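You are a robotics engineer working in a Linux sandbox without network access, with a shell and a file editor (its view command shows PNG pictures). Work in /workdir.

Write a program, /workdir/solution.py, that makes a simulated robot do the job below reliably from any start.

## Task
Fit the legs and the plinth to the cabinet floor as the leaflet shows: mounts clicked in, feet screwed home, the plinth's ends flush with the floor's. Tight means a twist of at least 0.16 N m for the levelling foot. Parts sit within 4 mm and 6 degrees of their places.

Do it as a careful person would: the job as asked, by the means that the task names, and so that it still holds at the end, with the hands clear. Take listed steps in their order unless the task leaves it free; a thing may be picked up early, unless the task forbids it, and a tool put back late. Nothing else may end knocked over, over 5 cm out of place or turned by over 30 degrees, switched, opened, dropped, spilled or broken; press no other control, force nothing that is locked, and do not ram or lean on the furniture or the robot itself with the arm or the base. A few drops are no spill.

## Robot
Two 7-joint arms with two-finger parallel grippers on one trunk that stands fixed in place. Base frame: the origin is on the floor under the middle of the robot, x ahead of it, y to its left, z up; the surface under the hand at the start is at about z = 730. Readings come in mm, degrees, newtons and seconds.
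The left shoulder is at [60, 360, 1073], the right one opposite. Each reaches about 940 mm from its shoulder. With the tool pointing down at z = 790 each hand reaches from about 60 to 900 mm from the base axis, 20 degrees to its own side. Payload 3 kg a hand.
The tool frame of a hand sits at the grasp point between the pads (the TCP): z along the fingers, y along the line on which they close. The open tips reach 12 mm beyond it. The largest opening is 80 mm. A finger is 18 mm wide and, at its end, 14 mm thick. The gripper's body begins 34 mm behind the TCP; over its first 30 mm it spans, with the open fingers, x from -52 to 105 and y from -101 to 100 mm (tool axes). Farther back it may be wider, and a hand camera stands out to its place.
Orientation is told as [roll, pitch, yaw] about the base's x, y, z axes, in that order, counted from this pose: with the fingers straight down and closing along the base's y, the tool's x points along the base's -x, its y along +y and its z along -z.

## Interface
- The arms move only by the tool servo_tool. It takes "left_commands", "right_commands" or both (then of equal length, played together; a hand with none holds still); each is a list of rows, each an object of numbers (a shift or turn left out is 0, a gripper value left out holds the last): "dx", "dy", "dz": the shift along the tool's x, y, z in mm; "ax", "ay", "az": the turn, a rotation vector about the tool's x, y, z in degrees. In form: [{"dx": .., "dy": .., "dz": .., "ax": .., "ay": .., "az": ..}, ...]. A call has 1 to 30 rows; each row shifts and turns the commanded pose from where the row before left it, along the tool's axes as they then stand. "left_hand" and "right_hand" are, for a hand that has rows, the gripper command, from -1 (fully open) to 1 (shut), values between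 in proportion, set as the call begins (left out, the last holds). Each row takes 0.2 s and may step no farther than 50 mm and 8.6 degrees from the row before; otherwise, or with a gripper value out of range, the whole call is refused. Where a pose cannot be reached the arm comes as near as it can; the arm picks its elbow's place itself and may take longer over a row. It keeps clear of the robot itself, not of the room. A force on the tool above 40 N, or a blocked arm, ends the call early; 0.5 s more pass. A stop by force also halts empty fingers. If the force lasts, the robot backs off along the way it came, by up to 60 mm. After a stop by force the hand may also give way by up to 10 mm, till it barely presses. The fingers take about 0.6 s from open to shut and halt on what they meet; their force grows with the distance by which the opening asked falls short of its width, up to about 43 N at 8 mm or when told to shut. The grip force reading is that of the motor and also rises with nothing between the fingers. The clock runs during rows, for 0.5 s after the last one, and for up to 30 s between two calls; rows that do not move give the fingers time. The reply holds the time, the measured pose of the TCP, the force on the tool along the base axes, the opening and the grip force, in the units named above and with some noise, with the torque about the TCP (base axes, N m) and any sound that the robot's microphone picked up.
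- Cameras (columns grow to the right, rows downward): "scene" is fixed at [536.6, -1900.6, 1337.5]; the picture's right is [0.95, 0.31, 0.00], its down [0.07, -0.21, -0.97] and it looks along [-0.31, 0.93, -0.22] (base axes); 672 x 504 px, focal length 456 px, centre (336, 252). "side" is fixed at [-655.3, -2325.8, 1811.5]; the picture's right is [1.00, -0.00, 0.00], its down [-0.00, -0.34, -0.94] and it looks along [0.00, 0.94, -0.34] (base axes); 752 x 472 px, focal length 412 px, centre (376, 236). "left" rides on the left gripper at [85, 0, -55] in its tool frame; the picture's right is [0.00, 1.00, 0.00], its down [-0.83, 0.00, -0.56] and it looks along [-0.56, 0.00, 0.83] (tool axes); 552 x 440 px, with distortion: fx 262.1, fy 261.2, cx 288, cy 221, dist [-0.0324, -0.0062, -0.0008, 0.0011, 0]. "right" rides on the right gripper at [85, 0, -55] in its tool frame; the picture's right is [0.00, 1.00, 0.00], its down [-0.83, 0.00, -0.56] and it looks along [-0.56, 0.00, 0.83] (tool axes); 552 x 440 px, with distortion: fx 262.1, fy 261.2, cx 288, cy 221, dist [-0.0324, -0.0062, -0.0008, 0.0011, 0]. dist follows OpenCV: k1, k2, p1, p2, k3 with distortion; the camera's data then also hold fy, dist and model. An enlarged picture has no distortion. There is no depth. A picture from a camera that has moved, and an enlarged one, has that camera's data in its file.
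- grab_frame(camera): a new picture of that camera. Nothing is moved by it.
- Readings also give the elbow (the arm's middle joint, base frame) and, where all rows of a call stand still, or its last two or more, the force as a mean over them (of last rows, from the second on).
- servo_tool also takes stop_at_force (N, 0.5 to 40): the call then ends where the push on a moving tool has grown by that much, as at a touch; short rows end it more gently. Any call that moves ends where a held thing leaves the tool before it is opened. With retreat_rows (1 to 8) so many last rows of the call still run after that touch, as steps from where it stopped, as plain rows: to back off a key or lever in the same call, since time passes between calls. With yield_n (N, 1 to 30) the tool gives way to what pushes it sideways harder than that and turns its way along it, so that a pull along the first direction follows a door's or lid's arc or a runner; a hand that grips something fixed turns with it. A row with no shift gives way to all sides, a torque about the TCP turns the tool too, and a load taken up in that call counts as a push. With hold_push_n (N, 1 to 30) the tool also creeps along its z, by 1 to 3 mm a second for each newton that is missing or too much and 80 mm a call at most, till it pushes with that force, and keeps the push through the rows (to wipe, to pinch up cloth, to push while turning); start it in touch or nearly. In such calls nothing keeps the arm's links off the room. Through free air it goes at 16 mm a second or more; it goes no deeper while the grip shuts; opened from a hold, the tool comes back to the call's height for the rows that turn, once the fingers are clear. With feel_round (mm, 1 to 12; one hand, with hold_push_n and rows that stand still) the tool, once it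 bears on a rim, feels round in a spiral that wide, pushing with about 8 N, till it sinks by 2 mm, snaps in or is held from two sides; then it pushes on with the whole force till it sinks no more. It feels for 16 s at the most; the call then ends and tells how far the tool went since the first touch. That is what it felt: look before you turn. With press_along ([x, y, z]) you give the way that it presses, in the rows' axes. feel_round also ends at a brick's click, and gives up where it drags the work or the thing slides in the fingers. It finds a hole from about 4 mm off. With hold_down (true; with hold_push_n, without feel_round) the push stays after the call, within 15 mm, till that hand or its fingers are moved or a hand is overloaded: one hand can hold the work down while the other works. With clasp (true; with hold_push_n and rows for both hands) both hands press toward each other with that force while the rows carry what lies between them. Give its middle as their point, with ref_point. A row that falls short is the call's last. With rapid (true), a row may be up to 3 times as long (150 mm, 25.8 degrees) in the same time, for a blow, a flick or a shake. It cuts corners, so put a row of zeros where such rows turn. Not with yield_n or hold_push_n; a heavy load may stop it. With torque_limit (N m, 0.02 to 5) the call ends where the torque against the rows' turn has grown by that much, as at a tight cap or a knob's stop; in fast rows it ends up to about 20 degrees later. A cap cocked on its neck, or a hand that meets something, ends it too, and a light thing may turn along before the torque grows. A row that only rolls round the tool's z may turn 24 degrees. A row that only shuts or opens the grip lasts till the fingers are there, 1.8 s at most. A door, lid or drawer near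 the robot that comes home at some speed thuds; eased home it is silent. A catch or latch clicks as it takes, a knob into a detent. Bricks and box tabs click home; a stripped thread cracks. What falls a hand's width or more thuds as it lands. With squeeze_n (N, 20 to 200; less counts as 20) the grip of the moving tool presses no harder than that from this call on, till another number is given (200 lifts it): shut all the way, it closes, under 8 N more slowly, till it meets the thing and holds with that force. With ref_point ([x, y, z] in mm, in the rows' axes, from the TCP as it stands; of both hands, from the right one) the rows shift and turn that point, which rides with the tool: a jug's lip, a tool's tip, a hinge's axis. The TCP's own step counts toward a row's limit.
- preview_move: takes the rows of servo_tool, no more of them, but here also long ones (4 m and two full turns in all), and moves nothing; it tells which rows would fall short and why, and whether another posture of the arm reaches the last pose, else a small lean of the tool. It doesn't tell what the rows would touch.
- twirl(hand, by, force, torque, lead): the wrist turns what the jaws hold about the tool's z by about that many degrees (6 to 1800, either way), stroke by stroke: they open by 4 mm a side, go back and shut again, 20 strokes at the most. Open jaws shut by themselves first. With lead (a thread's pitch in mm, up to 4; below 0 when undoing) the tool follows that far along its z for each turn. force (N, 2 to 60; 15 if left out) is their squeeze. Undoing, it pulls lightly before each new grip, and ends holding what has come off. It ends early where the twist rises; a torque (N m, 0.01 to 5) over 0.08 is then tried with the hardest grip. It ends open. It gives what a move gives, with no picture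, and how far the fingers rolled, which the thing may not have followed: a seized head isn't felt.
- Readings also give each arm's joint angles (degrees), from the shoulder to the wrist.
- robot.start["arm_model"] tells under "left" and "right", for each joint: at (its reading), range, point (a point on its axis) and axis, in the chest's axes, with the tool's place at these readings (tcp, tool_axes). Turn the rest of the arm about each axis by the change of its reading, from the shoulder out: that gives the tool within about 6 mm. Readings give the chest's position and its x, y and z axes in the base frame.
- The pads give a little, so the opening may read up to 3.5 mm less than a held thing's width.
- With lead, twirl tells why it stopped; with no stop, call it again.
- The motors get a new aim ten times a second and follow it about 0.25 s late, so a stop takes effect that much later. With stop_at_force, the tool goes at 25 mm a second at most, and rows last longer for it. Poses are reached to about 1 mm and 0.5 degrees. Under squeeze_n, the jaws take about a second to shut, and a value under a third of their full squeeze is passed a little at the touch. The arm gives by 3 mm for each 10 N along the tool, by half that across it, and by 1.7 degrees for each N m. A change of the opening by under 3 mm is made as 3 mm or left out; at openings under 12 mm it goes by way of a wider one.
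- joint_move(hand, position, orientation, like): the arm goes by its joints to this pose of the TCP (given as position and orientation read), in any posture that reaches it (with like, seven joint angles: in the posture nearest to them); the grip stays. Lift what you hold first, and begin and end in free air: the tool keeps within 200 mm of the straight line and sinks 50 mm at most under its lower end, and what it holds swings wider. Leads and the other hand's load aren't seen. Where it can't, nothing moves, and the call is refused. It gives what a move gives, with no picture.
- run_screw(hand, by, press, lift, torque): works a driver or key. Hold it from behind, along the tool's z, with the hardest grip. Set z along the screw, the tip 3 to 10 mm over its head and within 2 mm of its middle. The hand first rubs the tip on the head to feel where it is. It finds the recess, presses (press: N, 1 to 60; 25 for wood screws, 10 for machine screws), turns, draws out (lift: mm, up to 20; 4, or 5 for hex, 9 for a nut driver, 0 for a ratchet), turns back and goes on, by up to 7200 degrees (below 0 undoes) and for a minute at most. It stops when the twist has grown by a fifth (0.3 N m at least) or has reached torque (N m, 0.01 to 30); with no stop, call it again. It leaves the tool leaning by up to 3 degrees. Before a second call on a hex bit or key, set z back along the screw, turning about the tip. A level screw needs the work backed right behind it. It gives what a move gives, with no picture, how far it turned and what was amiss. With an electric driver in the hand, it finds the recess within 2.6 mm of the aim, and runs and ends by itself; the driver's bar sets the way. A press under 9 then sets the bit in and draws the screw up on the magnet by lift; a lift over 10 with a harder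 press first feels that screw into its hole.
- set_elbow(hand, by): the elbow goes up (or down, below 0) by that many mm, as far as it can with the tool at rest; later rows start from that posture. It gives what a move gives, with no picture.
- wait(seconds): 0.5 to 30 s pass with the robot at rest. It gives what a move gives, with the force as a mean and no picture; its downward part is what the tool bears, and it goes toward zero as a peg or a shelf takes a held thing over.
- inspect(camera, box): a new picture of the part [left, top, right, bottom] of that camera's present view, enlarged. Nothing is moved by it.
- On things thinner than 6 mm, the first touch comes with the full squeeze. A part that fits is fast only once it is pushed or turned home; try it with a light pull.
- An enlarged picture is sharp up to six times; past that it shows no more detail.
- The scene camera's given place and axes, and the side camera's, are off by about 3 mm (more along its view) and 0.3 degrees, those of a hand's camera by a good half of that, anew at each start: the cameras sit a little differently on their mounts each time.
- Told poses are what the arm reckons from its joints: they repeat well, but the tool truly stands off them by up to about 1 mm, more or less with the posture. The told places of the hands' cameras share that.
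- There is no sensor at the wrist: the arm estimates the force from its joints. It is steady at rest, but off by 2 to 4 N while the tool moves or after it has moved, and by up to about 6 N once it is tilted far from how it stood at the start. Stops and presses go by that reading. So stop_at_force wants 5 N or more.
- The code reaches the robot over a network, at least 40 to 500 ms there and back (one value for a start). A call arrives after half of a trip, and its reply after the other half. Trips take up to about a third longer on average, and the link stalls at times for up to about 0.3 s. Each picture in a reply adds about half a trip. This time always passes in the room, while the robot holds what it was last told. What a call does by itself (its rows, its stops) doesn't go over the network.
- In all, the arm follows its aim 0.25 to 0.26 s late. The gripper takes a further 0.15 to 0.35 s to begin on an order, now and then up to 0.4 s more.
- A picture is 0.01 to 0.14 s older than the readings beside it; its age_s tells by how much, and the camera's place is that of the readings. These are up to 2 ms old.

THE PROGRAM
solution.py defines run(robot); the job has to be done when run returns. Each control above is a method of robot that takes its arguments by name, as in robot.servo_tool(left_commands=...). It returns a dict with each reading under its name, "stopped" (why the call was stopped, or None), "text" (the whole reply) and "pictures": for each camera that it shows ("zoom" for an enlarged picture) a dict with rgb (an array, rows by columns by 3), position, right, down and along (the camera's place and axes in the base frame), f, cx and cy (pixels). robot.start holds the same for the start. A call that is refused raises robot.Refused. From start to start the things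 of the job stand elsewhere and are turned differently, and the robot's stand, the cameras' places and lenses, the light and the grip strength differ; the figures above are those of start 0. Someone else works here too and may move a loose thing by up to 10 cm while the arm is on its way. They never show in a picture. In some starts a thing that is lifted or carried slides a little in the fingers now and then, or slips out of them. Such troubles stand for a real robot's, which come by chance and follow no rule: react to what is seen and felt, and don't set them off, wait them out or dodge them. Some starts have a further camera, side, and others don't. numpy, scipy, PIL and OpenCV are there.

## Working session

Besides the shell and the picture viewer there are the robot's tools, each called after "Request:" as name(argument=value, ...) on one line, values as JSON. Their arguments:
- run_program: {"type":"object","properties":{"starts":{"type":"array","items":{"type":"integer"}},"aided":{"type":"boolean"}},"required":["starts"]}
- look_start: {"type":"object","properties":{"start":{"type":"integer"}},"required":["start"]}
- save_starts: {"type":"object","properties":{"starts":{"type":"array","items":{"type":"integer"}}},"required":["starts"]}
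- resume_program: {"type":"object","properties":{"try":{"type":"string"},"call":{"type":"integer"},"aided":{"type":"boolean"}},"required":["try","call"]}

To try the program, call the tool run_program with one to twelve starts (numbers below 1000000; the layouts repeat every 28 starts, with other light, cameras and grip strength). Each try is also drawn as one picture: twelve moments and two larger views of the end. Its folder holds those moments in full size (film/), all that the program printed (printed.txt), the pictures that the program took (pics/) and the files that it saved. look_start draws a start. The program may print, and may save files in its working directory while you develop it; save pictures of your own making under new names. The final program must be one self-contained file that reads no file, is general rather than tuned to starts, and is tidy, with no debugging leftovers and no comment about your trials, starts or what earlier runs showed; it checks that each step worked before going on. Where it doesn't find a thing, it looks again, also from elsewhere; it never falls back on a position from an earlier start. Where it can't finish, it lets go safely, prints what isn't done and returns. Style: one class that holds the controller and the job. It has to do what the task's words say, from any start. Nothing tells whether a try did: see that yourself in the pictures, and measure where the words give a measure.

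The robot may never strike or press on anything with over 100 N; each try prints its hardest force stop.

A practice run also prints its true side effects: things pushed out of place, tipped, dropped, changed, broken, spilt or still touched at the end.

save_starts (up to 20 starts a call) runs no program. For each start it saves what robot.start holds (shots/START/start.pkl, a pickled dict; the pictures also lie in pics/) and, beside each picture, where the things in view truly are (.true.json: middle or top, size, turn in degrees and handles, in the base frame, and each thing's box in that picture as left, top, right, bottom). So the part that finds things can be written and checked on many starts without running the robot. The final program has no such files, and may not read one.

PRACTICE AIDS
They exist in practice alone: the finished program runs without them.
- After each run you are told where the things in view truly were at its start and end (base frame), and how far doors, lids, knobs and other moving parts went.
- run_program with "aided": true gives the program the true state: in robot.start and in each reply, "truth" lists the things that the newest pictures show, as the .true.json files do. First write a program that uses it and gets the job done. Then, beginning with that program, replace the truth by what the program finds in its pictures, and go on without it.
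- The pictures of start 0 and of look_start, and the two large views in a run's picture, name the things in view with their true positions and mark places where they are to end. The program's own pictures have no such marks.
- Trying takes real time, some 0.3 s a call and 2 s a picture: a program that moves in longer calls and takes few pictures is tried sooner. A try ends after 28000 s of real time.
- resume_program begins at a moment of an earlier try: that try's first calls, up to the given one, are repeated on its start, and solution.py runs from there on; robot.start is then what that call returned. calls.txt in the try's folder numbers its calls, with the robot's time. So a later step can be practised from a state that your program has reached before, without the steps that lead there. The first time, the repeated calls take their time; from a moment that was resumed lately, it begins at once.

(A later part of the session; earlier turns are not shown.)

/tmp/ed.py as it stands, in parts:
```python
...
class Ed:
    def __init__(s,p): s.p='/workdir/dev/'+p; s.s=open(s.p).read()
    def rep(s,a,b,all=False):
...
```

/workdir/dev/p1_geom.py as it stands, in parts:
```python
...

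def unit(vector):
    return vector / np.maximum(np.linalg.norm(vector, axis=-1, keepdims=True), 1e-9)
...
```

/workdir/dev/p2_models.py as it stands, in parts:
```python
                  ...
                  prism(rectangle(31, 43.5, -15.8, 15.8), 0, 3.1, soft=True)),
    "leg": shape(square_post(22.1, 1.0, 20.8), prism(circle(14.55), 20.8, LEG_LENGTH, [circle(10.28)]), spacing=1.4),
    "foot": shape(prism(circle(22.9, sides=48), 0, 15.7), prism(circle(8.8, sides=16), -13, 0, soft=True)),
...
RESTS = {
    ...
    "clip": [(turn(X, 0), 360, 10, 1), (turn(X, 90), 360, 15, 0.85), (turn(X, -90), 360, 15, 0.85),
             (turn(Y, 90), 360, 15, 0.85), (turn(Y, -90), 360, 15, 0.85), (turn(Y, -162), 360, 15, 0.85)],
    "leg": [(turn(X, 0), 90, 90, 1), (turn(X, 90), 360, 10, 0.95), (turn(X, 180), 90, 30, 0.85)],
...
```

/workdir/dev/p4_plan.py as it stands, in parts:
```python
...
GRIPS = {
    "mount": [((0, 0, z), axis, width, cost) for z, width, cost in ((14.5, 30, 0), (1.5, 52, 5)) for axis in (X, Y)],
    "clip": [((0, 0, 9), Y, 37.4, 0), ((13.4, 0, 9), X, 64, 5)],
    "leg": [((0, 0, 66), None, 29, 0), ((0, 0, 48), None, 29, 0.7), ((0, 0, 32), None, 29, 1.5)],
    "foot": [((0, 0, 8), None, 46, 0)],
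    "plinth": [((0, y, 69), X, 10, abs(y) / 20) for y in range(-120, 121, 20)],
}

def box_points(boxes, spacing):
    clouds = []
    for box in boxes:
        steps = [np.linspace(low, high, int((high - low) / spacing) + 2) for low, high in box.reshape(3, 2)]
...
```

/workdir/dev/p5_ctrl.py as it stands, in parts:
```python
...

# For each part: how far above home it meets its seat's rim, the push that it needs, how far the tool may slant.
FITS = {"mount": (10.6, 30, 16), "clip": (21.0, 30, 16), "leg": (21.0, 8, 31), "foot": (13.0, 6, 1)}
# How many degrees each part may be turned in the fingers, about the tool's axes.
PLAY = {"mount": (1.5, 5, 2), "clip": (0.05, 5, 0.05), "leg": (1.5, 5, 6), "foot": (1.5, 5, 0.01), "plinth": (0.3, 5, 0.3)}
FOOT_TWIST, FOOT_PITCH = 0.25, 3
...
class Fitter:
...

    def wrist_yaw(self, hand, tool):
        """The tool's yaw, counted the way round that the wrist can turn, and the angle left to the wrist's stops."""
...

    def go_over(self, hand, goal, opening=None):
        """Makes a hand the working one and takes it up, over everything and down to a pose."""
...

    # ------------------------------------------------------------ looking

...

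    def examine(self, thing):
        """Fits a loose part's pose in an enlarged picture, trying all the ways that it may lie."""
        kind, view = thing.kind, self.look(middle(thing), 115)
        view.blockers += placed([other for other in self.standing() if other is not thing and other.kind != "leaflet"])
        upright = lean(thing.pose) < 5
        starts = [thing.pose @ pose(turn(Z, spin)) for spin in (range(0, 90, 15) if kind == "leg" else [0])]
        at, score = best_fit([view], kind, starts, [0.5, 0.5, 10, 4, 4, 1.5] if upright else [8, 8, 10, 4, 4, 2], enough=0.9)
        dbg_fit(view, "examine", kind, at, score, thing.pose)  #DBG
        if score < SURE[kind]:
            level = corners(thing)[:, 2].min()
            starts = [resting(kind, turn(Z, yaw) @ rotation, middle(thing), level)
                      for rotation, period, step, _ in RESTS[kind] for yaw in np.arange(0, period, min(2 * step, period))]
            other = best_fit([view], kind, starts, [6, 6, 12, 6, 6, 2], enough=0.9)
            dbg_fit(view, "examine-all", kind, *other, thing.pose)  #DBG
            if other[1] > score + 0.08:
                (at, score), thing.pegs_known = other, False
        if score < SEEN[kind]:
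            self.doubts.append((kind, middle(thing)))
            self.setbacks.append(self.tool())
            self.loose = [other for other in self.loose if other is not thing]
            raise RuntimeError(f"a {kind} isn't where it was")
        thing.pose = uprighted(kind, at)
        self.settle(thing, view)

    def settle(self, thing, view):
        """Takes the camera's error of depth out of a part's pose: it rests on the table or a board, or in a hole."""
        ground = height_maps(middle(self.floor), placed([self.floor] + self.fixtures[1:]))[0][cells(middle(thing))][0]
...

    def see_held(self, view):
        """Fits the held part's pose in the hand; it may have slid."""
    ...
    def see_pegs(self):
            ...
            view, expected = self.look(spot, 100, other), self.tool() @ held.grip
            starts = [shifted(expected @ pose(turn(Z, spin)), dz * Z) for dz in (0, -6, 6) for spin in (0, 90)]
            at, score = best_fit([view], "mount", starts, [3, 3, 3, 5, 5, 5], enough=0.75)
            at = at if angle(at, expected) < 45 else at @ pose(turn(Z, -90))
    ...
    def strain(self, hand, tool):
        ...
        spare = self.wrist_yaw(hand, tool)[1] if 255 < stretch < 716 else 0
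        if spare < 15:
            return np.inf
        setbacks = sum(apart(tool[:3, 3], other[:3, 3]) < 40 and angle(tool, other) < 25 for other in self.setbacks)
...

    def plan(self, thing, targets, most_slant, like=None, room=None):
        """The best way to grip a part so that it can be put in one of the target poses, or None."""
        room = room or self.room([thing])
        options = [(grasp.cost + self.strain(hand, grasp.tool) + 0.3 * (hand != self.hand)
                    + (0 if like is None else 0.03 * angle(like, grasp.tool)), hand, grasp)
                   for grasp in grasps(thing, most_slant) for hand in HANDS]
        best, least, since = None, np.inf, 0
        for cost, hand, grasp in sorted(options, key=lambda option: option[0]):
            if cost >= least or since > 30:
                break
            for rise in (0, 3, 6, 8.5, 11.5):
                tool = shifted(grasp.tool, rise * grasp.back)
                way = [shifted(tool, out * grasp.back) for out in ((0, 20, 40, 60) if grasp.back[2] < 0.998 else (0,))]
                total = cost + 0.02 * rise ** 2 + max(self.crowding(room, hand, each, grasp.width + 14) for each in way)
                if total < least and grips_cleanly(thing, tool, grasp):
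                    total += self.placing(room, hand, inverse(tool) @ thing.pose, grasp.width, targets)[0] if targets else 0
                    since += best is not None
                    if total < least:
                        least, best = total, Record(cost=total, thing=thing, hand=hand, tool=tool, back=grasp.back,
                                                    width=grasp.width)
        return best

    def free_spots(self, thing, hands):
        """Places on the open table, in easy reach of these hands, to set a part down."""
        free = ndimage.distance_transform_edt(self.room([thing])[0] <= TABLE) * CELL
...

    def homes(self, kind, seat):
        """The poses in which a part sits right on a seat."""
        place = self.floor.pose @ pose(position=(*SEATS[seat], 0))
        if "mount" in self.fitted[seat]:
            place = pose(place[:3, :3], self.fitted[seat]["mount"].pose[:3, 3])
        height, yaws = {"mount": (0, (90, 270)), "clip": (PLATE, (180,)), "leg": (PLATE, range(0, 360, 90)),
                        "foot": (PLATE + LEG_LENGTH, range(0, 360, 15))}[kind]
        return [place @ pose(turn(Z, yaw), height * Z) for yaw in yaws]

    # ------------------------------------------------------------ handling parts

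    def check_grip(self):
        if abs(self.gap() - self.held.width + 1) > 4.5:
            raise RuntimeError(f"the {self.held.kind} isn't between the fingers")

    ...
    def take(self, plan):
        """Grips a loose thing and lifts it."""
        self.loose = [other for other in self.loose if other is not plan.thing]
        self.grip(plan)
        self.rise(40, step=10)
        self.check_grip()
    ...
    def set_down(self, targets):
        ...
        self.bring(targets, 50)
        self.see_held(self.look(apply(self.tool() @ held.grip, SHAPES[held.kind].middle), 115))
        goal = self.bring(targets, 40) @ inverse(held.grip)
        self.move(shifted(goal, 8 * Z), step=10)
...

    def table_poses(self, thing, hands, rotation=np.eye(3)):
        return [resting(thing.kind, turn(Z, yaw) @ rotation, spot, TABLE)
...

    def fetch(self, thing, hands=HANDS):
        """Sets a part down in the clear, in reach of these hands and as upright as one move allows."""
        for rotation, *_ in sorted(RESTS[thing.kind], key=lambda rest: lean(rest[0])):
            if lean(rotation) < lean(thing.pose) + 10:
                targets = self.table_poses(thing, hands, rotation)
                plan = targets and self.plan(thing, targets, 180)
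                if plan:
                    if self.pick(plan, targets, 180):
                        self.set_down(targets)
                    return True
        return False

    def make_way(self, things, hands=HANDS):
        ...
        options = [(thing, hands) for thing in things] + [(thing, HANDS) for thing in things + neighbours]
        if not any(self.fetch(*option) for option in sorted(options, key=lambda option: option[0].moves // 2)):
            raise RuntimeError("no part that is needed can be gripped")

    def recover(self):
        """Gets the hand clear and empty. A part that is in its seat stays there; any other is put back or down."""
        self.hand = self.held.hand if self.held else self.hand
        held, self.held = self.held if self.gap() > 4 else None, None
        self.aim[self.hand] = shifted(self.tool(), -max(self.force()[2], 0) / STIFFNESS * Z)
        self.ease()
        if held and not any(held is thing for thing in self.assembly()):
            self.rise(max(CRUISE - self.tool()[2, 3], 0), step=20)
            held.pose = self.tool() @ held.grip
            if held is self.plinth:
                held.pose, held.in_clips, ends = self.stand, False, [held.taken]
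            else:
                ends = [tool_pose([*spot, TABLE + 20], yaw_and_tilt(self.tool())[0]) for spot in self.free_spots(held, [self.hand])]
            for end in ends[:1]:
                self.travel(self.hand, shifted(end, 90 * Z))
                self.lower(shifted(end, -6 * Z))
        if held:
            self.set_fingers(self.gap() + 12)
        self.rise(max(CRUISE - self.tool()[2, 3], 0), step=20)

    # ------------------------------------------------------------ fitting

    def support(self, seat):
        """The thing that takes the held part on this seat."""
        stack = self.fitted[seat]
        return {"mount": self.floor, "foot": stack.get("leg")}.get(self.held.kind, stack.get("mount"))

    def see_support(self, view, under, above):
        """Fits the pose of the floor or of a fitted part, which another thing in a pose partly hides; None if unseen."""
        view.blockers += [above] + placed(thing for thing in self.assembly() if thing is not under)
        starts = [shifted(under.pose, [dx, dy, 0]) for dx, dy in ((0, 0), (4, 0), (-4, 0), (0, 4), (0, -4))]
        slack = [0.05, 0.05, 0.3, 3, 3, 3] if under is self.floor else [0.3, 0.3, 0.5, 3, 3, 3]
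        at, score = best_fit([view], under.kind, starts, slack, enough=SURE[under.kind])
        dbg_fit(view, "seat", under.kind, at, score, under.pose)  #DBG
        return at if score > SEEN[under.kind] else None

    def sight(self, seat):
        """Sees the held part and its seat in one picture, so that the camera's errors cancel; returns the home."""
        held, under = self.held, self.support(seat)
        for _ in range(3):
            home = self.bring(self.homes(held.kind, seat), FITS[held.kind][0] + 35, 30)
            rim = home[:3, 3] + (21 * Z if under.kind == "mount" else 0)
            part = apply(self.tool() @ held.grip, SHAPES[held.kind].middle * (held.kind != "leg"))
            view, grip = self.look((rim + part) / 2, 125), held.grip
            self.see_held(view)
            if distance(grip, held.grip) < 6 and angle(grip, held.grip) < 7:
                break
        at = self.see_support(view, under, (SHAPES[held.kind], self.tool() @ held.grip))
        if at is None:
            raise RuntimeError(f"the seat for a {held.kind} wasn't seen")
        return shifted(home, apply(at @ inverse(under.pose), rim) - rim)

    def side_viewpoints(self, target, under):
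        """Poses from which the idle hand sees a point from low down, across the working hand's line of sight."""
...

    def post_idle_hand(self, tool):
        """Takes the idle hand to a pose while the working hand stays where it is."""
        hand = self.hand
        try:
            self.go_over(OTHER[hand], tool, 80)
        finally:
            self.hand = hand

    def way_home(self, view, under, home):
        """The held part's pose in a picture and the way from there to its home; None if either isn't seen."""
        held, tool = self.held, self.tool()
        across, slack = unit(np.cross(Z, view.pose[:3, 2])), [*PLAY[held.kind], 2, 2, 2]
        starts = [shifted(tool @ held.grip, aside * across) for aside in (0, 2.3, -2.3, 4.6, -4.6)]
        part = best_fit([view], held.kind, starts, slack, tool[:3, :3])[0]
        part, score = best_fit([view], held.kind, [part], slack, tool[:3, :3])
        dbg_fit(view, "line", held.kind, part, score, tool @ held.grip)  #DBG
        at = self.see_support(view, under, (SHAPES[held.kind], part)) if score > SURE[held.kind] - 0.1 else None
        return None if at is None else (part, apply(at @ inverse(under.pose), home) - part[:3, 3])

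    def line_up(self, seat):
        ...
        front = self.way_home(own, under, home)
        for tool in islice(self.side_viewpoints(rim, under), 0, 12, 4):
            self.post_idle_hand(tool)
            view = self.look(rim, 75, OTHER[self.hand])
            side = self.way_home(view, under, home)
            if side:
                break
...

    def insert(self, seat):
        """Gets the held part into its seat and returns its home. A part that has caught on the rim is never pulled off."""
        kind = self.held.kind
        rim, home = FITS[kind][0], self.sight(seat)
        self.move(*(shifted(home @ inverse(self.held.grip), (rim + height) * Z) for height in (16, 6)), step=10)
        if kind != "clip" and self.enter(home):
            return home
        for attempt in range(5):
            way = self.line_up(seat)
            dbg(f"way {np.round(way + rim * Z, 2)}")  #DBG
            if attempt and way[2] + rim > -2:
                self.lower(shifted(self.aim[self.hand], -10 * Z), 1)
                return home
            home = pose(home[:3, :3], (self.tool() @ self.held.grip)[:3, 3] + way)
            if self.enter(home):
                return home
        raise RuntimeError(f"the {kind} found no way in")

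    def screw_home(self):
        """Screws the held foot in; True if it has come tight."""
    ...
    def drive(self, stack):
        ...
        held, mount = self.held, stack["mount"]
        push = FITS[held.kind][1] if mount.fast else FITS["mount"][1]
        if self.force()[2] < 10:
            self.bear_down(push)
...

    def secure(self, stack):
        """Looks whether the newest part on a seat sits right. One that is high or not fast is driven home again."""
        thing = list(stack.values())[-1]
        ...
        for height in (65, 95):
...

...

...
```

```bash
cd /workdir
cat > /tmp/ed1.py <<'E'
import sys; sys.path.insert(0,'/workdir/dev')
from ed import Ed
e=Ed('p1_geom.py')
import re
e.s=re.sub(r'def square_post.*?\n\n\n','',e.s,flags=re.S); e.save()
e.rep('''def unit(vector):''','''def turned(frame, rotation, about):
    """A pose turned, in the axes that it is given in, about one of its own points."""
    return pose(rotation @ frame[:3, :3], apply(frame, about) - rotation @ frame[:3, :3] @ about)


def unit(vector):''')
e=Ed('p2_models.py')
e.rep('''"leg": shape(square_post(22.1, 1.0, 20.8), prism(''','''"leg": shape(prism(rounded_square(22.1, 1.0), 0, 20.8, soft=True),
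                 prism(''')
e.rep('''(turn(Y, 90), 360, 15, 0.85), (turn(Y, -90), 360, 15, 0.85), (turn(Y, -162), 360, 15, 0.85)],''',
'''(turn(Y, 90), 360, 15, 0.85), (turn(Y, -90), 360, 15, 0.85), (turn(Y, 131), 360, 15, 0.85),
             (turn(Y, -162), 360, 15, 0.85)],''')
e=Ed('p4_plan.py')
e.rep('''    "mount": [((0, 0, z), axis, width, cost) for z, width, cost in ((14.5, 30, 0), (1.5, 52, 5)) for axis in (X, Y)],
''','''    "mount": [((0, 0, z), turn(Z, skew) @ axis, width, cost) for axis in (X, Y)
              for z, skew, width, cost in ((14.5, 0, 30, 0), (1.5, 0, 52, 5), (14.5, 15, 37, 6), (14.5, -15, 37, 6))],
''')
e.rep('''    "foot": [((0, 0, 8), None, 46, 0)],
''','''    "foot": [((0, 0, 8), None, 46, 0), ((0, 0, -9), None, 17.6, 5)],
''')
e.rep('''

def box_points(''','''
# The leans at which a part may be let go on the table; from most of them it tips over into a more upright rest.
LEANS = {"mount": (0, 27, 45, 60, 105, 118), "clip": (0, 25, 45, 90), "leg": (0, 90), "foot": (0, 39, 55, 90, 100)}


def box_points(''')
e.s=e.s.rstrip('\n')+'''


def straightenings(thing):
    """The turns in which a part may be let go on the table: ever less upright ones, and at last the present one."""
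    rotation, now = thing.pose[:3, :3], lean(thing.pose)
    axes = [unit(np.cross(rotation[:, 2], Z))] if 5 < now < 172 else [rotation[:, 0], rotation[:, 1]]
    return [[turn(axis, now - then) @ rotation for axis in axes] for then in LEANS[thing.kind] if then < now - 20] + [[rotation]]
'''; e.save()

e=Ed('p5_ctrl.py')
e.rep('''# For each part: how far above home it meets its seat's rim, the push that it needs, how far the tool may slant.
FITS = {"mount": (10.6, 30, 16), "clip": (21.0, 30, 16), "leg": (21.0, 8, 31), "foot": (13.0, 6, 1)}
''','''# How each part is fitted: what it goes on, how high over that its home is and in which yaws, how far above home it
# meets the rim and how far below the rim it counts as in, the push that it needs and how far the tool may slant.
FITS = {
    "mount": Record(on="floor", height=0, yaws=(90, 270), rim=10.6, bite=3.5, push=30, slant=16),
    "clip": Record(on="mount", height=PLATE, yaws=(180,), rim=21, bite=3.5, push=30, slant=16),
    "leg": Record(on="mount", height=PLATE, yaws=range(0, 360, 90), rim=21, bite=5, push=8, slant=16),
    "foot": Record(on="leg", height=LEG_LENGTH, yaws=range(0, 360, 15), rim=13, bite=1.7, push=6, slant=1),
}
''')
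e.rep('''"leg": (1.5, 5, 6), "foot": (1.5, 5, 0.01), "plinth": (0.3, 5, 0.3)}''','''"leg": (0.5, 5, 6), "foot": (0.5, 5, 0.01)}''')
e.method('travel','''
    def route(self, goal):
        """The corners of a free way up, over everything and on to above a pose; None if there is none."""
        hand, start = self.hand, self.aim[self.hand]
        if distance(start, goal) < 25 and angle(start, goal) < 20:
            return []
        room, held = self.floor and self.room(), self.held if self.held and self.held.hand == hand else None
        for height, depth in ((CRUISE, None), (CRUISE, 470), (CRUISE + 110, None), (CRUISE + 110, 470)):
            route = [shifted(end, max(height - end[2, 3], 0) * Z) for end in (start, goal)]
            if depth:
                route[1:1] = [tool_pose([depth, *end[1:3, 3]], yaw_and_tilt(end)[0]) for end in route]
            poses = self.path(route, 30)[len(self.path(route[:1], 30)):]
            if room and any(self.crowding(room, hand, tool, 80, held) > MARGINS[8] for tool in poses):
                dbg("  route crowded")  #DBG
                continue
            text = self.robot.preview_move(**self.rows(self.path(route + [goal], 150, 25)[:31]))["text"]
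            if "short" not in text:
                return route
            dbg(f"  route {ps(goal)} {text[:300]}")  #DBG
        self.setbacks.append(goal)
        return None

    def go_over(self, goal, opening=None):
        """Takes the hand over everything and slowly down to a pose. False if there is no way."""
        route = self.route(goal)
        if route:
            self.move(*route, opening=opening)
        if route is not None and not (route and distance(route[-1], goal) < 0.1):
            self.move(goal, step=14, opening=opening)
        return route is not None

    def travel(self, hand, goal, opening=None):
        """Parks the other hand, makes this one the working one and takes it to a pose."""
        other = OTHER[hand]
        moves = [(other, PARKED[other], 80)] * (distance(self.aim[other], PARKED[other]) > 30) + [(hand, goal, opening)]
        for self.hand, end, fingers in moves:
            if not self.go_over(end, fingers):
                raise RuntimeError("no free way for the hand")
''')
i=e.s.index('    def go_over(self, hand, goal'); j=e.s.index('    # ------------------------------------------------------------ looking')
e.s=e.s[:i]+e.s[j:]; e.save()
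e.method('examine','''
    def examine(self, thing):
        """Fits a loose part's pose in an enlarged picture, trying all the ways that it may lie."""
        kind, view, upright = thing.kind, self.look(middle(thing), 115), lean(thing.pose) < 5
        view.blockers += placed([other for other in self.standing() if other is not thing and other.kind != "leaflet"])
        spins = range(-45, 45, 15) if kind == "leg" else (0,)
        starts = [turned(thing.pose @ pose(turn(Z, spin)), turn(Z, yaw), SHAPES[kind].middle)
                  for spin in spins for yaw in (0, 5, -5, 10, -10)]
        at, score = best_fit([view], kind, starts, [0.5, 0.5, 10, 4, 4, 1.5] if upright else [8, 8, 10, 4, 4, 2])
        dbg_fit(view, "examine", kind, at, score, thing.pose)  #DBG
        if score < SURE[kind]:
            level = corners(thing)[:, 2].min()
            starts = [resting(kind, turn(Z, yaw) @ rotation, middle(thing), level)
                      for rotation, period, step, _ in RESTS[kind] for yaw in np.arange(0, period, step)]
            other = best_fit([view], kind, starts, [6, 6, 12, 7, 7, 1.5], tries=24)
            dbg_fit(view, "examine-all", kind, *other, thing.pose)  #DBG
            if other[1] > score + 0.08:
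                (at, score), thing.pegs_known = other, False
        if score < SEEN[kind]:
            self.doubts.append((kind, middle(thing)))
            self.setbacks.append(self.tool())
            self.loose = [other for other in self.loose if other is not thing]
            raise RuntimeError(f"a {kind} isn't where it was")
        thing.pose = uprighted(kind, at)
        self.settle(thing, view)
''')
e.method('see_held','''
    def see_held(self, view=None):
        """Fits the held part's pose in the hand; it may have slid or turned."""
        held, tool = self.held, self.tool()
        view = view or self.look(apply(tool @ held.grip, SHAPES[held.kind].middle), 125)
        spins = {"leg": (0, 15, -15, 30, -30, 45), "mount": (0, 15, -15)}.get(held.kind, (0,))
        starts = [tool @ pose(turn(Y, swing)) @ held.grip @ pose(turn(Z, spin))
                  for swing in (0, 4, -4, 9, -9, 16, -16, 25, -25) for spin in spins]
        at, score = best_fit([view], held.kind, starts, [*PLAY[held.kind], 4, 1.5, 4], tool[:3, :3], 0.88, 12)
        dbg_fit(view, "held", held.kind, at, score, starts[0])  #DBG
        if score < SEEN[held.kind]:
            raise RuntimeError(f"the {held.kind} isn't in the hand as it should be")
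        held.grip = inverse(tool) @ at
''')
e.rep('''            starts = [shifted(expected @ pose(turn(Z, spin)), dz * Z) for dz in (0, -6, 6) for spin in (0, 90)]
''','''            starts = [expected @ pose(turn(Z, spin)) for spin in (0, 90)]
''')
e.rep("        if spare < 15:\n","        if spare < 10:\n")
e.method('plan','''
    def plan(self, thing, targets, most_slant, like=None, room=None):
        """The best way to grip a part so that it can be put in one of the target poses, or None."""
        room = room or self.room([thing])
        options = [(grasp.cost + self.strain(hand, grasp.tool) + 0.3 * (hand != self.hand)
                    + (0 if like is None else 0.03 * angle(like, grasp.tool)), hand, grasp)
                   for grasp in grasps(thing, most_slant) for hand in HANDS]
        best, least, since = None, np.inf, 0
        for cost, hand, grasp in sorted(options, key=lambda option: option[0]):
            if cost >= least or since > 30:
                break
            for rise in (0, 3, 6, 8.5, 11.5) + (15, 18, 20) * (thing.kind == "leg"):
                tool = shifted(grasp.tool, rise * grasp.back)
                way = [shifted(tool, out * grasp.back) for out in ((0, 20, 40, 60) if grasp.back[2] < 0.998 else (0,))]
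                total = cost + 0.02 * rise ** 2
                total += max(self.crowding(room, hand, each, grasp.width + 14) for each in way) if total < least else 0
                if total < least and grips_cleanly(thing, tool, grasp):
                    total += self.placing(room, hand, inverse(tool) @ thing.pose, grasp.width, targets)[0] if targets else 0
                    since += best is not None
                    if total < least:
                        least, best = total, Record(cost=total, thing=thing, hand=hand, tool=tool, back=grasp.back,
                                                    width=grasp.width)
        return best
''')
e.method('homes','''
    def homes(self, kind, seat):
        """The poses in which a part sits right on a seat."""
        fit, stack = FITS[kind], self.fitted[seat]
        if fit.on == "floor":
            base = apply(self.floor.pose, (*SEATS[seat], 0))
        else:
            base = (stack[fit.on].pose if fit.on in stack else self.homes(fit.on, seat)[0])[:3, 3]
        return [pose(self.floor.pose[:3, :3] @ turn(Z, yaw), base + fit.height * Z) for yaw in fit.yaws]
''')
e.rep("        if abs(self.gap() - self.held.width + 1) > 4.5:\n","        if not max(self.held.width - 10, 4.5) < self.gap() < self.held.width + 4:\n")
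e.rep('''        self.loose = [other for other in self.loose if other is not plan.thing]
        self.grip(plan)
''','''        self.loose, plan.thing.stack = [other for other in self.loose if other is not plan.thing], None
        self.grip(plan)
''')
e.rep("        self.see_held(self.look(apply(self.tool() @ held.grip, SHAPES[held.kind].middle), 115))\n","        self.see_held()\n")
e.method('table_poses','''
    def table_poses(self, thing, hands, rotations):
        return [resting(thing.kind, turn(Z, yaw) @ rotation, spot, TABLE)
                for spot in self.free_spots(thing, hands) for rotation in rotations for yaw in range(0, 360, 30)]
''')
e.method('fetch','''
    def fetch(self, thing, hands=HANDS):
        """Sets a part down in the clear, in reach of these hands and as upright as one move allows."""
        for rotations in straightenings(thing):
            targets = self.table_poses(thing, hands, rotations)
            plan = targets and self.plan(thing, targets, 180)
            if plan:
                if self.pick(plan, targets, 180):
                    self.set_down(targets)
                return True
        return False
''')
e.rep('''key=lambda option: option[0].moves // 2)):
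''','''key=lambda option: option[0].moves // 3)):
            self.doubts += [(thing.kind, middle(thing)) for thing in things]
''')
e.method('recover','''
    def recover(self):
        """Gets the hand clear and empty. A part that may have caught in its seat stays there; others are put down."""
        self.hand = self.held.hand if self.held else self.hand
        held, self.held = self.held if self.gap() > 4 else None, None
        self.aim[self.hand] = shifted(self.tool(), -max(self.force()[2], 0) / STIFFNESS * Z)
        self.ease()
        if held and held.stack is not None:
            held.stack[held.kind] = held
            self.lower(shifted(self.aim[self.hand], -10 * Z), 1)
        elif held:
            self.rise(max(CRUISE - self.tool()[2, 3], 0), step=20)
            held.pose = self.tool() @ held.grip
            if held is self.plinth:
                held.pose, held.in_clips, ends = self.stand, False, [held.taken]
            else:
                ends = [tool_pose([*spot, TABLE + 20], yaw_and_tilt(self.tool())[0]) for spot in self.free_spots(held, [self.hand])]
            for end in ends[:1]:
                self.travel(self.hand, shifted(end, 90 * Z))
                self.lower(shifted(end, -6 * Z))
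        if held:
            self.ease()
            self.set_fingers(self.gap() + 12)
        self.rise(max(CRUISE - self.tool()[2, 3], 0), step=20)
''')
e.method('support','''
    def support(self, seat):
        """The thing that takes the held part on this seat."""
        return self.fitted[seat].get(FITS[self.held.kind].on, self.floor)
''')
e.method('see_support','''
    def see_support(self, view, under, above):
        """Fits the pose of the floor or of a fitted part, which the held part in this pose partly hides; None if unseen."""
        view.blockers += [(SHAPES[self.held.kind], above)] + placed(thing for thing in [self.floor] + self.assembly() if thing is not under)
        slack = [0.05, 0.05, 0.3, 3, 3, 3] if under is self.floor else [0.3, 0.3, 0.5, 3, 3, 3]
        at, score = best_fit([view], under.kind, [under.pose], slack)
        dbg_fit(view, "seat", under.kind, at, score, under.pose)  #DBG
        return at if score > SURE[under.kind] - 0.08 else None
''')
e.method('sight','''
    def sight(self, seat):
        """Sees the held part and its seat in one picture, so that the camera's errors cancel; returns the home."""
        held, under = self.held, self.support(seat)
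        for attempt in range(4):
            home = self.bring(self.homes(held.kind, seat), FITS[held.kind].rim + 35, 30 + 12 * (attempt // 2))
            rim = home[:3, 3] + (21 * Z if under.kind == "mount" else 0)
            part = apply(self.tool() @ held.grip, SHAPES[held.kind].middle * (held.kind != "leg"))
            view, grip = self.look((rim + part) / 2, 125), held.grip
            self.see_held(view)
            at = self.see_support(view, under, self.tool() @ held.grip)
            if at is not None and distance(grip, held.grip) < 6 and angle(grip, held.grip) < 7:
                return shifted(home, apply(at @ inverse(under.pose), rim) - rim)
        for thing in list(self.fitted[seat].values())[-1:]:
            thing.seen = False
        raise RuntimeError(f"the seat for a {held.kind} wasn't seen")
''')
e.method('post_idle_hand','''
    def post_idle_hand(self, tool):
        """Takes the idle hand to a pose while the working hand stays where it is. False if there is no way."""
        hand, self.hand = self.hand, OTHER[self.hand]
        try:
            return self.go_over(tool, 80)
        finally:
            self.hand = hand
''')
e.method('way_home','''
    def way_home(self, view, under, home):
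        """The held part's pose in a picture and the way from there to its home; None if either isn't seen."""
        held, tool = self.held, self.tool()
        starts = [tool @ pose(turn(Y, swing)) @ held.grip for swing in (0, 3, -3)]
        part, score = best_fit([view], held.kind, starts, [0.05, 5, 0.05, 2.5, 2.5, 2.5], tool[:3, :3])
        dbg_fit(view, "line", held.kind, part, score, tool @ held.grip)  #DBG
        at = self.see_support(view, under, part) if score > SURE[held.kind] - 0.12 else None
        return None if at is None else (part, apply(at @ inverse(under.pose), home) - part[:3, 3])
''')
e.rep('''        for tool in islice(self.side_viewpoints(rim, under), 0, 12, 4):
            self.post_idle_hand(tool)
            view = self.look(rim, 75, OTHER[self.hand])
            side = self.way_home(view, under, home)
''','''        for tool in islice(self.side_viewpoints(rim, under), 0, 20, 4):
            view = self.post_idle_hand(tool) and self.look(rim, 75, OTHER[self.hand])
            side = view and self.way_home(view, under, home)
''')
e.method('enter','''
    def enter(self, home, stack):
        """Brings the held part down onto or into its seat. True if it has gone in."""
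        held, fit = self.held, FITS[self.held.kind]
        goal = home @ inverse(held.grip)
        self.hover(shifted(goal, (fit.rim + 5) * Z), 0.17 if fit.on == "mount" else 0.3)
        held.pose, held.stack, self.sounds = home, stack if held.kind in ("clip", "foot") else None, ""
        if held.kind == "clip":
            self.bear_down(fit.push, self.tool()[2, 3] - goal[2, 3] - fit.rim)
            dbg(f"bear {np.round((self.tool() @ held.grip - home)[:3, 3], 2).tolist()} {self.force()}")  #DBG
            self.press(fit.push)
        else:
            any(self.lower(shifted(goal, -4 * Z), 1) < fit.rim + 1.5 for _ in range(2))
        self.check_grip()
        dbg(f"enter {held.kind} {np.round((self.tool() @ held.grip - home)[:3, 3], 2).tolist()} (rim {fit.rim}) {self.force()}")  #DBG
        for again in (False, True):
            if again:
                self.ease()
                self.see_held()
            if (self.tool() @ held.grip - home)[2, 3] < fit.rim - fit.bite:
                return True
        self.rise(5)
        return False
''')
e.method('insert','''
    def insert(self, seat):
        """Gets the held part into its seat. One that has caught on the rim is never pulled off."""
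        held, rim = self.held, FITS[self.held.kind].rim
        for attempt in range(8):
            if not attempt or held.kind == "mount":
                home = shifted(self.sight(seat), 0.3 * attempt * turn(Z, 137 * attempt) @ X)
                self.move(*(shifted(home @ inverse(held.grip), (rim + height) * Z) for height in (16, 6)), step=10)
            if held.kind == "clip" or (attempt and held.kind != "mount"):
                way = self.line_up(seat)
                dbg(f"way {np.round(way + rim * Z, 2)}")  #DBG
                if attempt and way[2] + rim > -2:
                    self.lower(shifted(self.aim[self.hand], -10 * Z), 1)
                    return
                home, held.stack = pose(home[:3, :3], (self.tool() @ held.grip)[:3, 3] + way), None
            if attempt < 7 and self.enter(home, self.fitted[seat]):
                return
        raise RuntimeError(f"the {held.kind} found no way in")
''')
e.method('screw_home','''
    def centre_on_foot(self):
        """Lets go of the foot on its leg and stands the tool on its axis. Looks from opposite sides cancel the camera's errors."""
        foot, seen = self.held, []
        disc = apply(self.tool() @ foot.grip, 8 * Z)
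        self.set_fingers(66)
        yaw = self.wrist_yaw(self.hand, self.tool())[0]
        yaws = [yaw, max(yaw - 180, yaw + 180, key=lambda other: -abs(other - self.wrist_midway(self.hand, disc)))]
        for yaw in yaws:
            self.move(tool_pose(disc, yaw), step=5)
            view, start = self.look(disc, 100), pose(position=disc - 8 * Z)
            at, score = best_fit([view], "foot", [start], [0.05, 0.05, 0.01, 3, 3, 3])
            dbg_fit(view, "centre", "foot", at, score, start)  #DBG
            if score < SEEN["foot"]:
                raise RuntimeError("a foot doesn't stand on its leg")
            seen.append(at[:2, 3])
        self.hover(tool_pose([*np.mean(seen, 0), disc[2]], yaw), 0.3)

    def screw_home(self):
        """Screws in the foot that stands between the fingers; True if it has come tight."""
        self.centre_on_foot()
        for _ in range(5):
            stopped = self.command("twirl", hand=self.hand, by=720, force=10, torque=FOOT_TWIST, lead=FOOT_PITCH)
            self.aim[self.hand] = self.tool()
            if stopped:
                return "torque" in stopped
        return False
''')
e.method('wrist_yaw','''
    def wrist_midway(self, hand, point):
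        """The tool's yaw at a point when the wrist is midway between its stops."""
        return heading(point - self.shoulder[hand]) - 45 * SIDE[hand]

    def wrist_yaw(self, hand, tool):
        """The tool's yaw, counted the way round that the wrist can turn, and the angle left to the wrist's stops."""
        midway = self.wrist_midway(hand, tool[:3, 3])
        off = wrapped(yaw_and_tilt(tool)[0] - midway)
        return midway + off, 164 - abs(off)
''')
e.rep('''        yaw = self.wrist_yaw(self.hand, self.tool())[0]
        yaws = [yaw, max(yaw - 180, yaw + 180, key=lambda other: -abs(other - self.wrist_midway(self.hand, disc)))]
        for yaw in yaws:
''','''        for yaw in self.wrist_midway(self.hand, disc) + np.array([-90, 90]):
''')
e.rep('''        push = FITS[held.kind][1] if mount.fast else FITS["mount"][1]
''','''        push = FITS[held.kind if mount.fast else "mount"].push
''')
e.method('secure','''
    def secure(self, stack):
        """Looks whether the newest part on a seat sits right. One that is high or not fast is driven home again."""
        thing = list(stack.values())[-1]
        kind, tool = thing.kind, thing.pose @ inverse(thing.grip)
        if kind == "foot":
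            near = thing.hand == self.hand and apart(tool[:3, 3], self.tool()[:3, 3]) < 10
            tool = tool_pose(apply(thing.pose, 8 * Z), yaw_and_tilt(self.tool() if near else tool)[0])
        for height, slack in ((65, [1, 1, 2, 1, 1, 7]), (95, [4, 4, 4, 3, 3, 7])):
            self.travel(thing.hand, shifted(tool, height * Z), 80 if height > 65 else thing.width + 10)
            view = self.look(middle(thing), 115)
            view.blockers += placed(other for other in [self.floor] + self.assembly() if other is not thing)
            at, score = best_fit([view], kind, [shifted(thing.pose, dz * Z) for dz in (0, 7, 14, 21)], slack)
            dbg_fit(view, "fitted", kind, at, score, thing.pose)  #DBG
            if score > SURE[kind] - 0.1:
                break
        if score < SEEN[kind] or (kind == "mount" and apart(at[:3, 3], thing.pose[:3, 3]) > 5):
            del stack[kind]
            for other in list(stack.values())[-1:]:
                other.seen = False
            raise RuntimeError(f"a {kind} isn't in its seat")
        high = max(at[2, 3] - thing.pose[2, 3], 0)
        thing.seen = high < 2.5
        if high > FITS[kind].rim - 1 and stack[FITS[kind].on if kind != "mount" else kind].fast:
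            thing.pose = at
            self.loose.append(stack.pop(kind))
        elif not (thing.seen and all(part.fast for part in stack.values())):
            thing.fast, thing.seen, self.sounds = thing.fast and (thing.seen or kind in ("clip", "leg")), False, ""
            home, thing.pose = thing.pose, shifted(thing.pose, high * Z)
            try:
                self.grip(Record(thing=thing, hand=thing.hand, tool=shifted(tool, high * Z), back=Z, width=thing.width))
            finally:
                thing.pose = home
            self.drive(stack)
''')
e.rep("homes, slant = self.homes(kind, seats[0]), FITS[kind][2]","homes, slant = self.homes(kind, seats[0]), FITS[kind].slant")
e.rep("self.table_poses(thing, [self.hand]))","self.table_poses(thing, [self.hand], [np.eye(3)]))")
e.rep('''        thing.pose, thing.fast, thing.seen, thing.tries = self.insert(seat), kind in ("clip", "leg"), False, 0
        self.fitted[seat][kind] = thing
''','''        thing.fast, thing.seen, thing.tries = kind in ("clip", "leg"), False, 0
        self.insert(seat)
        thing.stack, self.fitted[seat][kind] = self.fitted[seat], thing
''')
e.rep("FITS[thing.kind][2], room=room","FITS[thing.kind].slant, room=room")
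e=Ed('p6_plinth.py')
e.rep('''        starts = [shifted(expected, [0, dy, dz]) @ pivot @ pose(turn(X, swing)) @ inverse(pivot)
                  for swing in (0, 3, -3, 7, -7, 12, -12) for dy, dz in ((0, 0), (7, 0), (-7, 0), (0, 7), (0, -7))]
        for _ in range(3):
''','''        starts = [expected @ pivot @ pose(turn(X, swing)) @ inverse(pivot) for swing in (0, 1.5, -1.5, 3, -3, 5, -5, 8, -8, 12, -12)]
        for _ in range(4):
''')
e.rep('''            self.post_idle_hand(tool)
''','''            if not self.post_idle_hand(tool):
                continue
''')
e.rep('''[shifted(clip, dy * Y) for dy in (0, 3, -3)], [0.02] * 4 + [3, 3])''','''[clip], [0.02] * 4 + [3, 3])''')
e.rep('''            starts = [plinth.pose @ pose(position=across * X) for across in (0, 4, -4, 8, -8)]
            at, score = best_fit([view], "plinth", starts, [0.05, 0.05, 1, 3, 3, 0.5], enough=SURE["plinth"])
''','''            starts = [plinth.pose @ pose(turn(Z, yaw)) for yaw in (0, 1, -1)]
            at, score = best_fit([view], "plinth", starts, [0.05, 0.05, 1, 4, 4, 0.5])
''')
E
python3 /tmp/ed1.py && dev/build.sh && grep -n "FITS\[[a-z.]*\]\[" dev/p*.py; cat runs/032_start5/log.txt | tail -32 | cut -c1-170
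```

```text
[ 1659s] plinth 23 [ 1.9 -0.  22.2] [-0.1  0.7  0.1] [-8.7  2.   1.3]
[ 1662s] plinth 8 [1.6 0.3 7.6] [-0.1  0.8  0.1] [-11.7  -0.1   1.2]
[ 1666s] plinth pressed [0.9 0.7 0.1] [0.  0.2 0. ] [-13.3   1.5  27.1]
[ 1668s]   servo_tool left [510.0, 274.8, 831.4] F[-1.9, 0.7, 0.4] gap 10.0  stopped in row 2 (left hand): the force on the tool passed its limit at 51 N (the readings ar
[ 1668s]   f142 plinth plinth 0.69 d[0.0, 0.0, 1.1] r[0.2, -0.5, 0.0]
[ 1668s]   f143 plinth plinth 0.69 d[0.0, 0.0, 1.1] r[0.2, -0.5, 0.0]
[ 1668s]   f144 plinth clip 0.90 d[0.0, -0.5, 1.3] r[-0.0, -0.0, -0.0]
[ 1668s] plinth in hand [0.7 0.3 0.3] [-0.5  0.2 -0. ]
[ 1668s] plinth misses [[0.1, 2.1, -0.7], [-0.6, 2.1, 0.3]]
[ 1677s]   f145 plinth plinth 0.73 d[0.0, 0.7, 0.5] r[0.1, -0.7, 0.1]
[ 1677s]   f146 plinth plinth 0.73 d[0.0, 0.7, 0.5] r[0.1, -0.7, 0.1]
[ 1677s]   f147 plinth clip 0.87 d[0.0, -0.7, 1.3] r[-0.0, -0.0, 0.0]
[ 1677s] plinth misses [[0.8, 3.5, -1.0], [0.2, 3.5, -0.7]]
[ 1677s] pick plinth [509.0, 253.0, 806.0] lean 1 left yaw -90 tilt 1 z 832.0 cost 0.1 real 1724
[ 1684s]   f148 stand plinth 0.81 d[0.0, 1.6, -0.4] r[0.0, -0.0, -0.2]
[ 1699s]   f149 plinth plinth 0.66 d[0.0, 0.1, 2.1] r[0.3, -0.5, 0.1]
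[ 1699s]   f150 plinth plinth 0.66 d[0.0, 0.1, 2.1] r[0.3, -0.5, 0.1]
[ 1699s]   f151 plinth clip 0.75 d[0.0, -0.3, 1.4] r[-0.0, 0.0, 0.0]
[ 1699s] plinth in hand [ 0.6  0.4 -0.7] [-0.5  0.3 -0.1]
[ 1706s] plinth 23 [ 1.5 -0.6 22. ] [0.1 0.8 0. ] [-9.2  1.2 -1.8]
[ 1709s] plinth 8 [ 1.8 -0.5  7.3] [0.  0.8 0. ] [-11.3   0.8   1.2]
[ 1714s] plinth pressed [ 1.  -0.8 -0.4] [0.2 0.2 0. ] [-11.7   1.4  28.9]
[ 1717s]   f152 plinth plinth 0.76 d[0.0, -0.4, 1.4] r[-0.1, -0.3, 0.0]
[ 1717s]   f153 plinth plinth 0.76 d[0.0, -0.4, 1.4] r[-0.1, -0.3, 0.0]
[ 1717s]   f154 plinth clip 0.90 d[0.0, -0.6, 1.4] r[-0.0, -0.0, -0.0]
[ 1717s] plinth in hand [ 0.1  0.2 -0. ] [-0.3 -0.1 -0. ]
[ 1717s] plinth misses [[0.6, -0.4, 1.4], [-0.1, -0.4, 2.0]]
[ 1725s]   f155 plinth plinth 0.73 d[0.0, 0.1, 0.7] r[-0.0, -0.8, -0.1]
[ 1725s]   f156 plinth plinth 0.73 d[0.0, 0.1, 0.7] r[-0.0, -0.8, -0.1]
[ 1725s]   f157 plinth clip 0.89 d[0.0, -0.5, 1.4] r[-0.0, -0.0, -0.0]
[ 1725s] plinth misses [[0.4, 0.2, -0.6], [0.8, 0.2, -0.9]]
[ 1736s] Done.
```

```bash
cd /workdir && awk '$1>1652 && $1<1716' runs/032_start5/moves.txt | cut -c1-330; grep -h "passed its limit" runs/032_start*/log.txt | cut -c1-150
```

```text
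 1654.9   servo_tool left [504.1, 272.8, 876.5] F[-1.9, 0.0, 0.4] gap 10.0   [0.2, -0.6, -90.1] []
 1656.8   servo_tool left [504.3, 273.5, 854.2] F[-0.8, 1.7, 1.0] gap 10.0   [0.2, -0.5, -90.1] []
 1658.9   servo_tool left [511.4, 273.1, 853.6] F[-8.7, 2.0, 1.3] gap 10.0   [-0.7, -0.5, -89.9] []
 1661.9   servo_tool left [511.1, 273.4, 839.0] F[-11.7, -0.1, 1.2] gap 10.0   [-0.8, -0.5, -89.9] []
 1662.8   servo_tool left [510.7, 273.6, 838.6] F[-6.7, 0.4, 0.3] gap 10.0   [-0.2, -0.5, -90.0] []
 1666.4   servo_tool left [510.4, 273.8, 831.5] F[-13.3, 1.5, 27.1] gap 10.0   [-0.2, -0.4, -90.0] ['hold_push_n', 'press_along']
 1667.5   servo_tool left [510.0, 274.8, 831.4] F[-1.9, 0.7, 0.4] gap 10.0  stopped in row 2 (left hand): the force on the tool passed its limit at 51 N (the readings are from after the stop); the commanded pose is now the measured one [-0.6, -0.4, -89.9] []
 1668.5   servo_tool right [350.1, 52.7, 965.7] F[-0.6, -0.1, -0.6] gap 80.0   [0.1, -21.0, 22.0] ['right_hand']
 1671.5   servo_tool left [509.8, 275.5, 831.2] F[-0.6, 1.0, 0.0] gap 10.0   [-0.5, -0.4, -89.9] []
 1673.8   servo_tool left [509.8, 275.5, 831.2] F[-0.7, 1.0, 0.3] gap 20.0   [-0.5, -0.4, -89.9] ['left_hand']
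 1675.7   servo_tool left [510.4, 274.9, 895.6] F[-0.8, -0.6, -1.0] gap 20.0   [-0.5, -0.4, -90.0] []
 1676.7   servo_tool right [350.4, 53.0, 965.6] F[0.1, -0.7, -1.4] gap 80.0   [0.1, -21.0, 22.1] ['right_hand']
 1682.1   servo_tool right [330.5, -560.1, 1118.1] F[0.3, 0.7, 0.5] gap 80.0   [0.0, -0.1, 80.3] ['right_hand']
 1683.6   servo_tool left [509.4, 253.2, 897.2] F[-2.6, 1.1, -1.2] gap 80.0   [0.1, 0.2, -89.8] ['left_hand']
 1685.8   servo_tool left [508.6, 254.6, 896.7] F[-2.8, 1.6, 0.2] gap 24.3   [0.1, 0.2, -89.8] ['left_hand']
 1687.1   servo_tool left [509.1, 255.0, 869.8] F[-0.7, 1.2, 1.2] gap 24.3   [0.1, 0.2, -89.8] []
 1689.5   servo_tool left [508.8, 255.0, 831.7] F[-2.5, 0.8, 0.6] gap 24.3   [0.4, 0.3, -90.1] ['stop_at_force']
 1691.8   servo_tool left [508.7, 254.9, 831.7] F[-2.6, 0.8, 0.6] gap 10.0   [0.4, 0.3, -90.1] ['left_hand']
 1693.6   servo_tool left [508.7, 254.7, 870.9] F[-1.8, -0.3, -0.4] gap 10.0   [0.4, 0.3, -90.1] []
 1694.7   servo_tool left [509.3, 249.9, 891.2] F[-1.8, 1.9, -2.8] gap 10.0   [0.0, 0.1, -90.0] []
 1698.9   servo_tool right [350.3, 52.7, 996.1] F[0.0, 0.2, -0.2] gap 80.0   [-0.1, -20.6, 21.9] ['right_hand']
 1702.2   servo_tool left [504.2, 249.9, 876.9] F[0.0, 1.1, -0.9] gap 10.0   [0.1, -0.3, -90.1] []
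 1704.1   servo_tool left [504.3, 248.5, 855.7] F[-2.3, 1.9, -0.6] gap 10.0   [0.1, -0.4, -90.1] []
 1706.3   servo_tool left [511.0, 248.5, 854.2] F[-9.2, 1.2, -1.8] gap 10.0   [-0.8, -0.2, -90.0] []
 1709.2   servo_tool left [511.3, 248.6, 839.5] F[-11.3, 0.8, 1.2] gap 10.0   [-0.8, -0.3, -90.0] []
 1710.2   servo_tool left [510.8, 248.7, 839.1] F[-5.3, 0.1, 0.1] gap 10.0   [-0.3, -0.3, -90.0] []
 1713.7   servo_tool left [510.5, 248.3, 831.8] F[-11.7, 1.4, 28.9] gap 10.0   [-0.2, -0.1, -90.0] ['hold_push_n', 'press_along']
 1715.1   servo_tool left [510.2, 248.2, 833.6] F[-1.6, 1.2, -1.5] gap 10.0   [-0.3, -0.1, -89.9] []
[  324s]   servo_tool left [547.7, -62.8, 791.4] F[0.3, 1.2, 0.8] gap 36.7  stopped in row 2 (left hand): the force on the tool passed its limit at 40
[ 1342s]   servo_tool left [692.8, 61.5, 873.1] F[-2.2, -1.4, 4.8] gap 40.0 snap stopped in row 17 (left hand): the force on the tool passed its limit
[ 1342s] Setback: the hand met something: stopped in row 17 (left hand): the force on the tool passed its limit at 80 N (the readings are from after t
[ 1396s]   servo_tool left [692.1, 61.9, 872.9] F[-0.5, 0.5, 4.1] gap 40.0  stopped in row 19 (left hand): the force on the tool passed its limit at 7
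[ 1396s] Setback: the hand met something: stopped in row 19 (left hand): the force on the tool passed its limit at 73 N (the readings are from after t
[ 1449s]   servo_tool left [691.9, 59.6, 873.1] F[-1.3, 0.5, 4.2] gap 39.8  stopped in row 19 (left hand): the force on the tool passed its limit at 8
[ 1449s] Setback: the hand met something: stopped in row 19 (left hand): the force on the tool passed its limit at 82 N (the readings are from after t
[ 1503s]   servo_tool left [691.9, 60.8, 873.1] F[-1.3, -2.4, 1.8] gap 40.0  stopped in row 19 (left hand): the force on the tool passed its limit at 
[ 1503s] Setback: the hand met something: stopped in row 19 (left hand): the force on the tool passed its limit at 75 N (the readings are from after t
[ 1556s]   servo_tool left [692.0, 61.9, 873.2] F[0.2, -0.8, 1.7] gap 40.0  stopped in row 19 (left hand): the force on the tool passed its limit at 7
[ 1556s] Setback: the hand met something: stopped in row 19 (left hand): the force on the tool passed its limit at 71 N (the readings are from after t
[ 1609s]   servo_tool left [691.8, 61.3, 873.1] F[-0.4, 0.7, 4.2] gap 40.0  stopped in row 19 (left hand): the force on the tool passed its limit at 8
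[ 1609s] Setback: the hand met something: stopped in row 19 (left hand): the force on the tool passed its limit at 80 N (the readings are from after t
[ 1661s]   servo_tool left [692.3, 62.9, 873.2] F[-2.2, -1.2, 4.4] gap 40.0  stopped in row 19 (left hand): the force on the tool passed its limit at 
[ 1661s] Setback: the hand met something: stopped in row 19 (left hand): the force on the tool passed its limit at 59 N (the readings are from after t
[ 1714s]   servo_tool left [692.2, 62.0, 872.9] F[-1.5, 0.1, 4.6] gap 40.0  stopped in row 19 (left hand): the force on the tool passed its limit at 6
[ 1714s] Setback: the hand met something: stopped in row 19 (left hand): the force on the tool passed its limit at 62 N (the readings are from after t
[ 1767s]   servo_tool left [692.5, 59.7, 872.9] F[-2.2, -0.7, 5.3] gap 39.8 pop stopped in row 19 (left hand): the force on the tool passed its limit 
[ 1767s] Setback: the hand met something: stopped in row 19 (left hand): the force on the tool passed its limit at 93 N (the readings are from after t
[ 1848s]   servo_tool left [692.7, 61.2, 873.2] F[-2.2, -0.3, 4.4] gap 40.0  stopped in row 19 (left hand): the force on the tool passed its limit at 
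[ 1848s] Setback: the hand met something: stopped in row 19 (left hand): the force on the tool passed its limit at 75 N (the readings are from after t
[ 1900s]   servo_tool left [691.3, 60.9, 872.9] F[-1.2, -0.2, 2.9] gap 40.0  stopped in row 19 (left hand): the force on the tool passed its limit at 
[ 1900s] Setback: the hand met something: stopped in row 19 (left hand): the force on the tool passed its limit at 73 N (the readings are from after t
[ 1953s]   servo_tool left [692.9, 59.6, 873.0] F[-1.7, -0.7, 5.2] gap 40.0  stopped in row 19 (left hand): the force on the tool passed its limit at 
[ 1953s] Setback: the hand met something: stopped in row 19 (left hand): the force on the tool passed its limit at 74 N (the readings are from after t
[ 2005s]   servo_tool left [691.3, 62.2, 873.0] F[-0.9, -1.4, 4.3] gap 40.0  stopped in row 19 (left hand): the force on the tool passed its limit at 
[ 2005s] Setback: the hand met something: stopped in row 19 (left hand): the force on the tool passed its limit at 75 N (the readings are from after t
[ 2058s]   servo_tool left [692.5, 62.1, 872.9] F[-0.9, 0.0, 3.4] gap 40.0  stopped in row 19 (left hand): the force on the tool passed its limit at 9
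[ 2058s] Setback: the hand met something: stopped in row 19 (left hand): the force on the tool passed its limit at 90 N (the readings are from after t
[ 2110s]   servo_tool left [691.8, 61.2, 872.9] F[-1.2, -1.5, 4.0] gap 39.8  stopped in row 19 (left hand): the force on the tool passed its limit at 
[ 2110s] Setback: the hand met something: stopped in row 19 (left hand): the force on the tool passed its limit at 76 N (the readings are from after t
[ 2162s]   servo_tool left [692.6, 60.7, 873.1] F[-2.9, 0.4, 4.3] gap 40.0  stopped in row 19 (left hand): the force on the tool passed its limit at 8
[ 2162s] Setback: the hand met something: stopped in row 19 (left hand): the force on the tool passed its limit at 88 N (the readings are from after t
[  132s]   servo_tool right [639.9, -112.3, 771.6] F[2.3, 1.2, -0.4] gap 30.0 snap stopped in row 3 (right hand): the force on the tool passed its lim
[ 1668s]   servo_tool left [510.0, 274.8, 831.4] F[-1.9, 0.7, 0.4] gap 10.0  stopped in row 2 (left hand): the force on the tool passed its limit at 5
```

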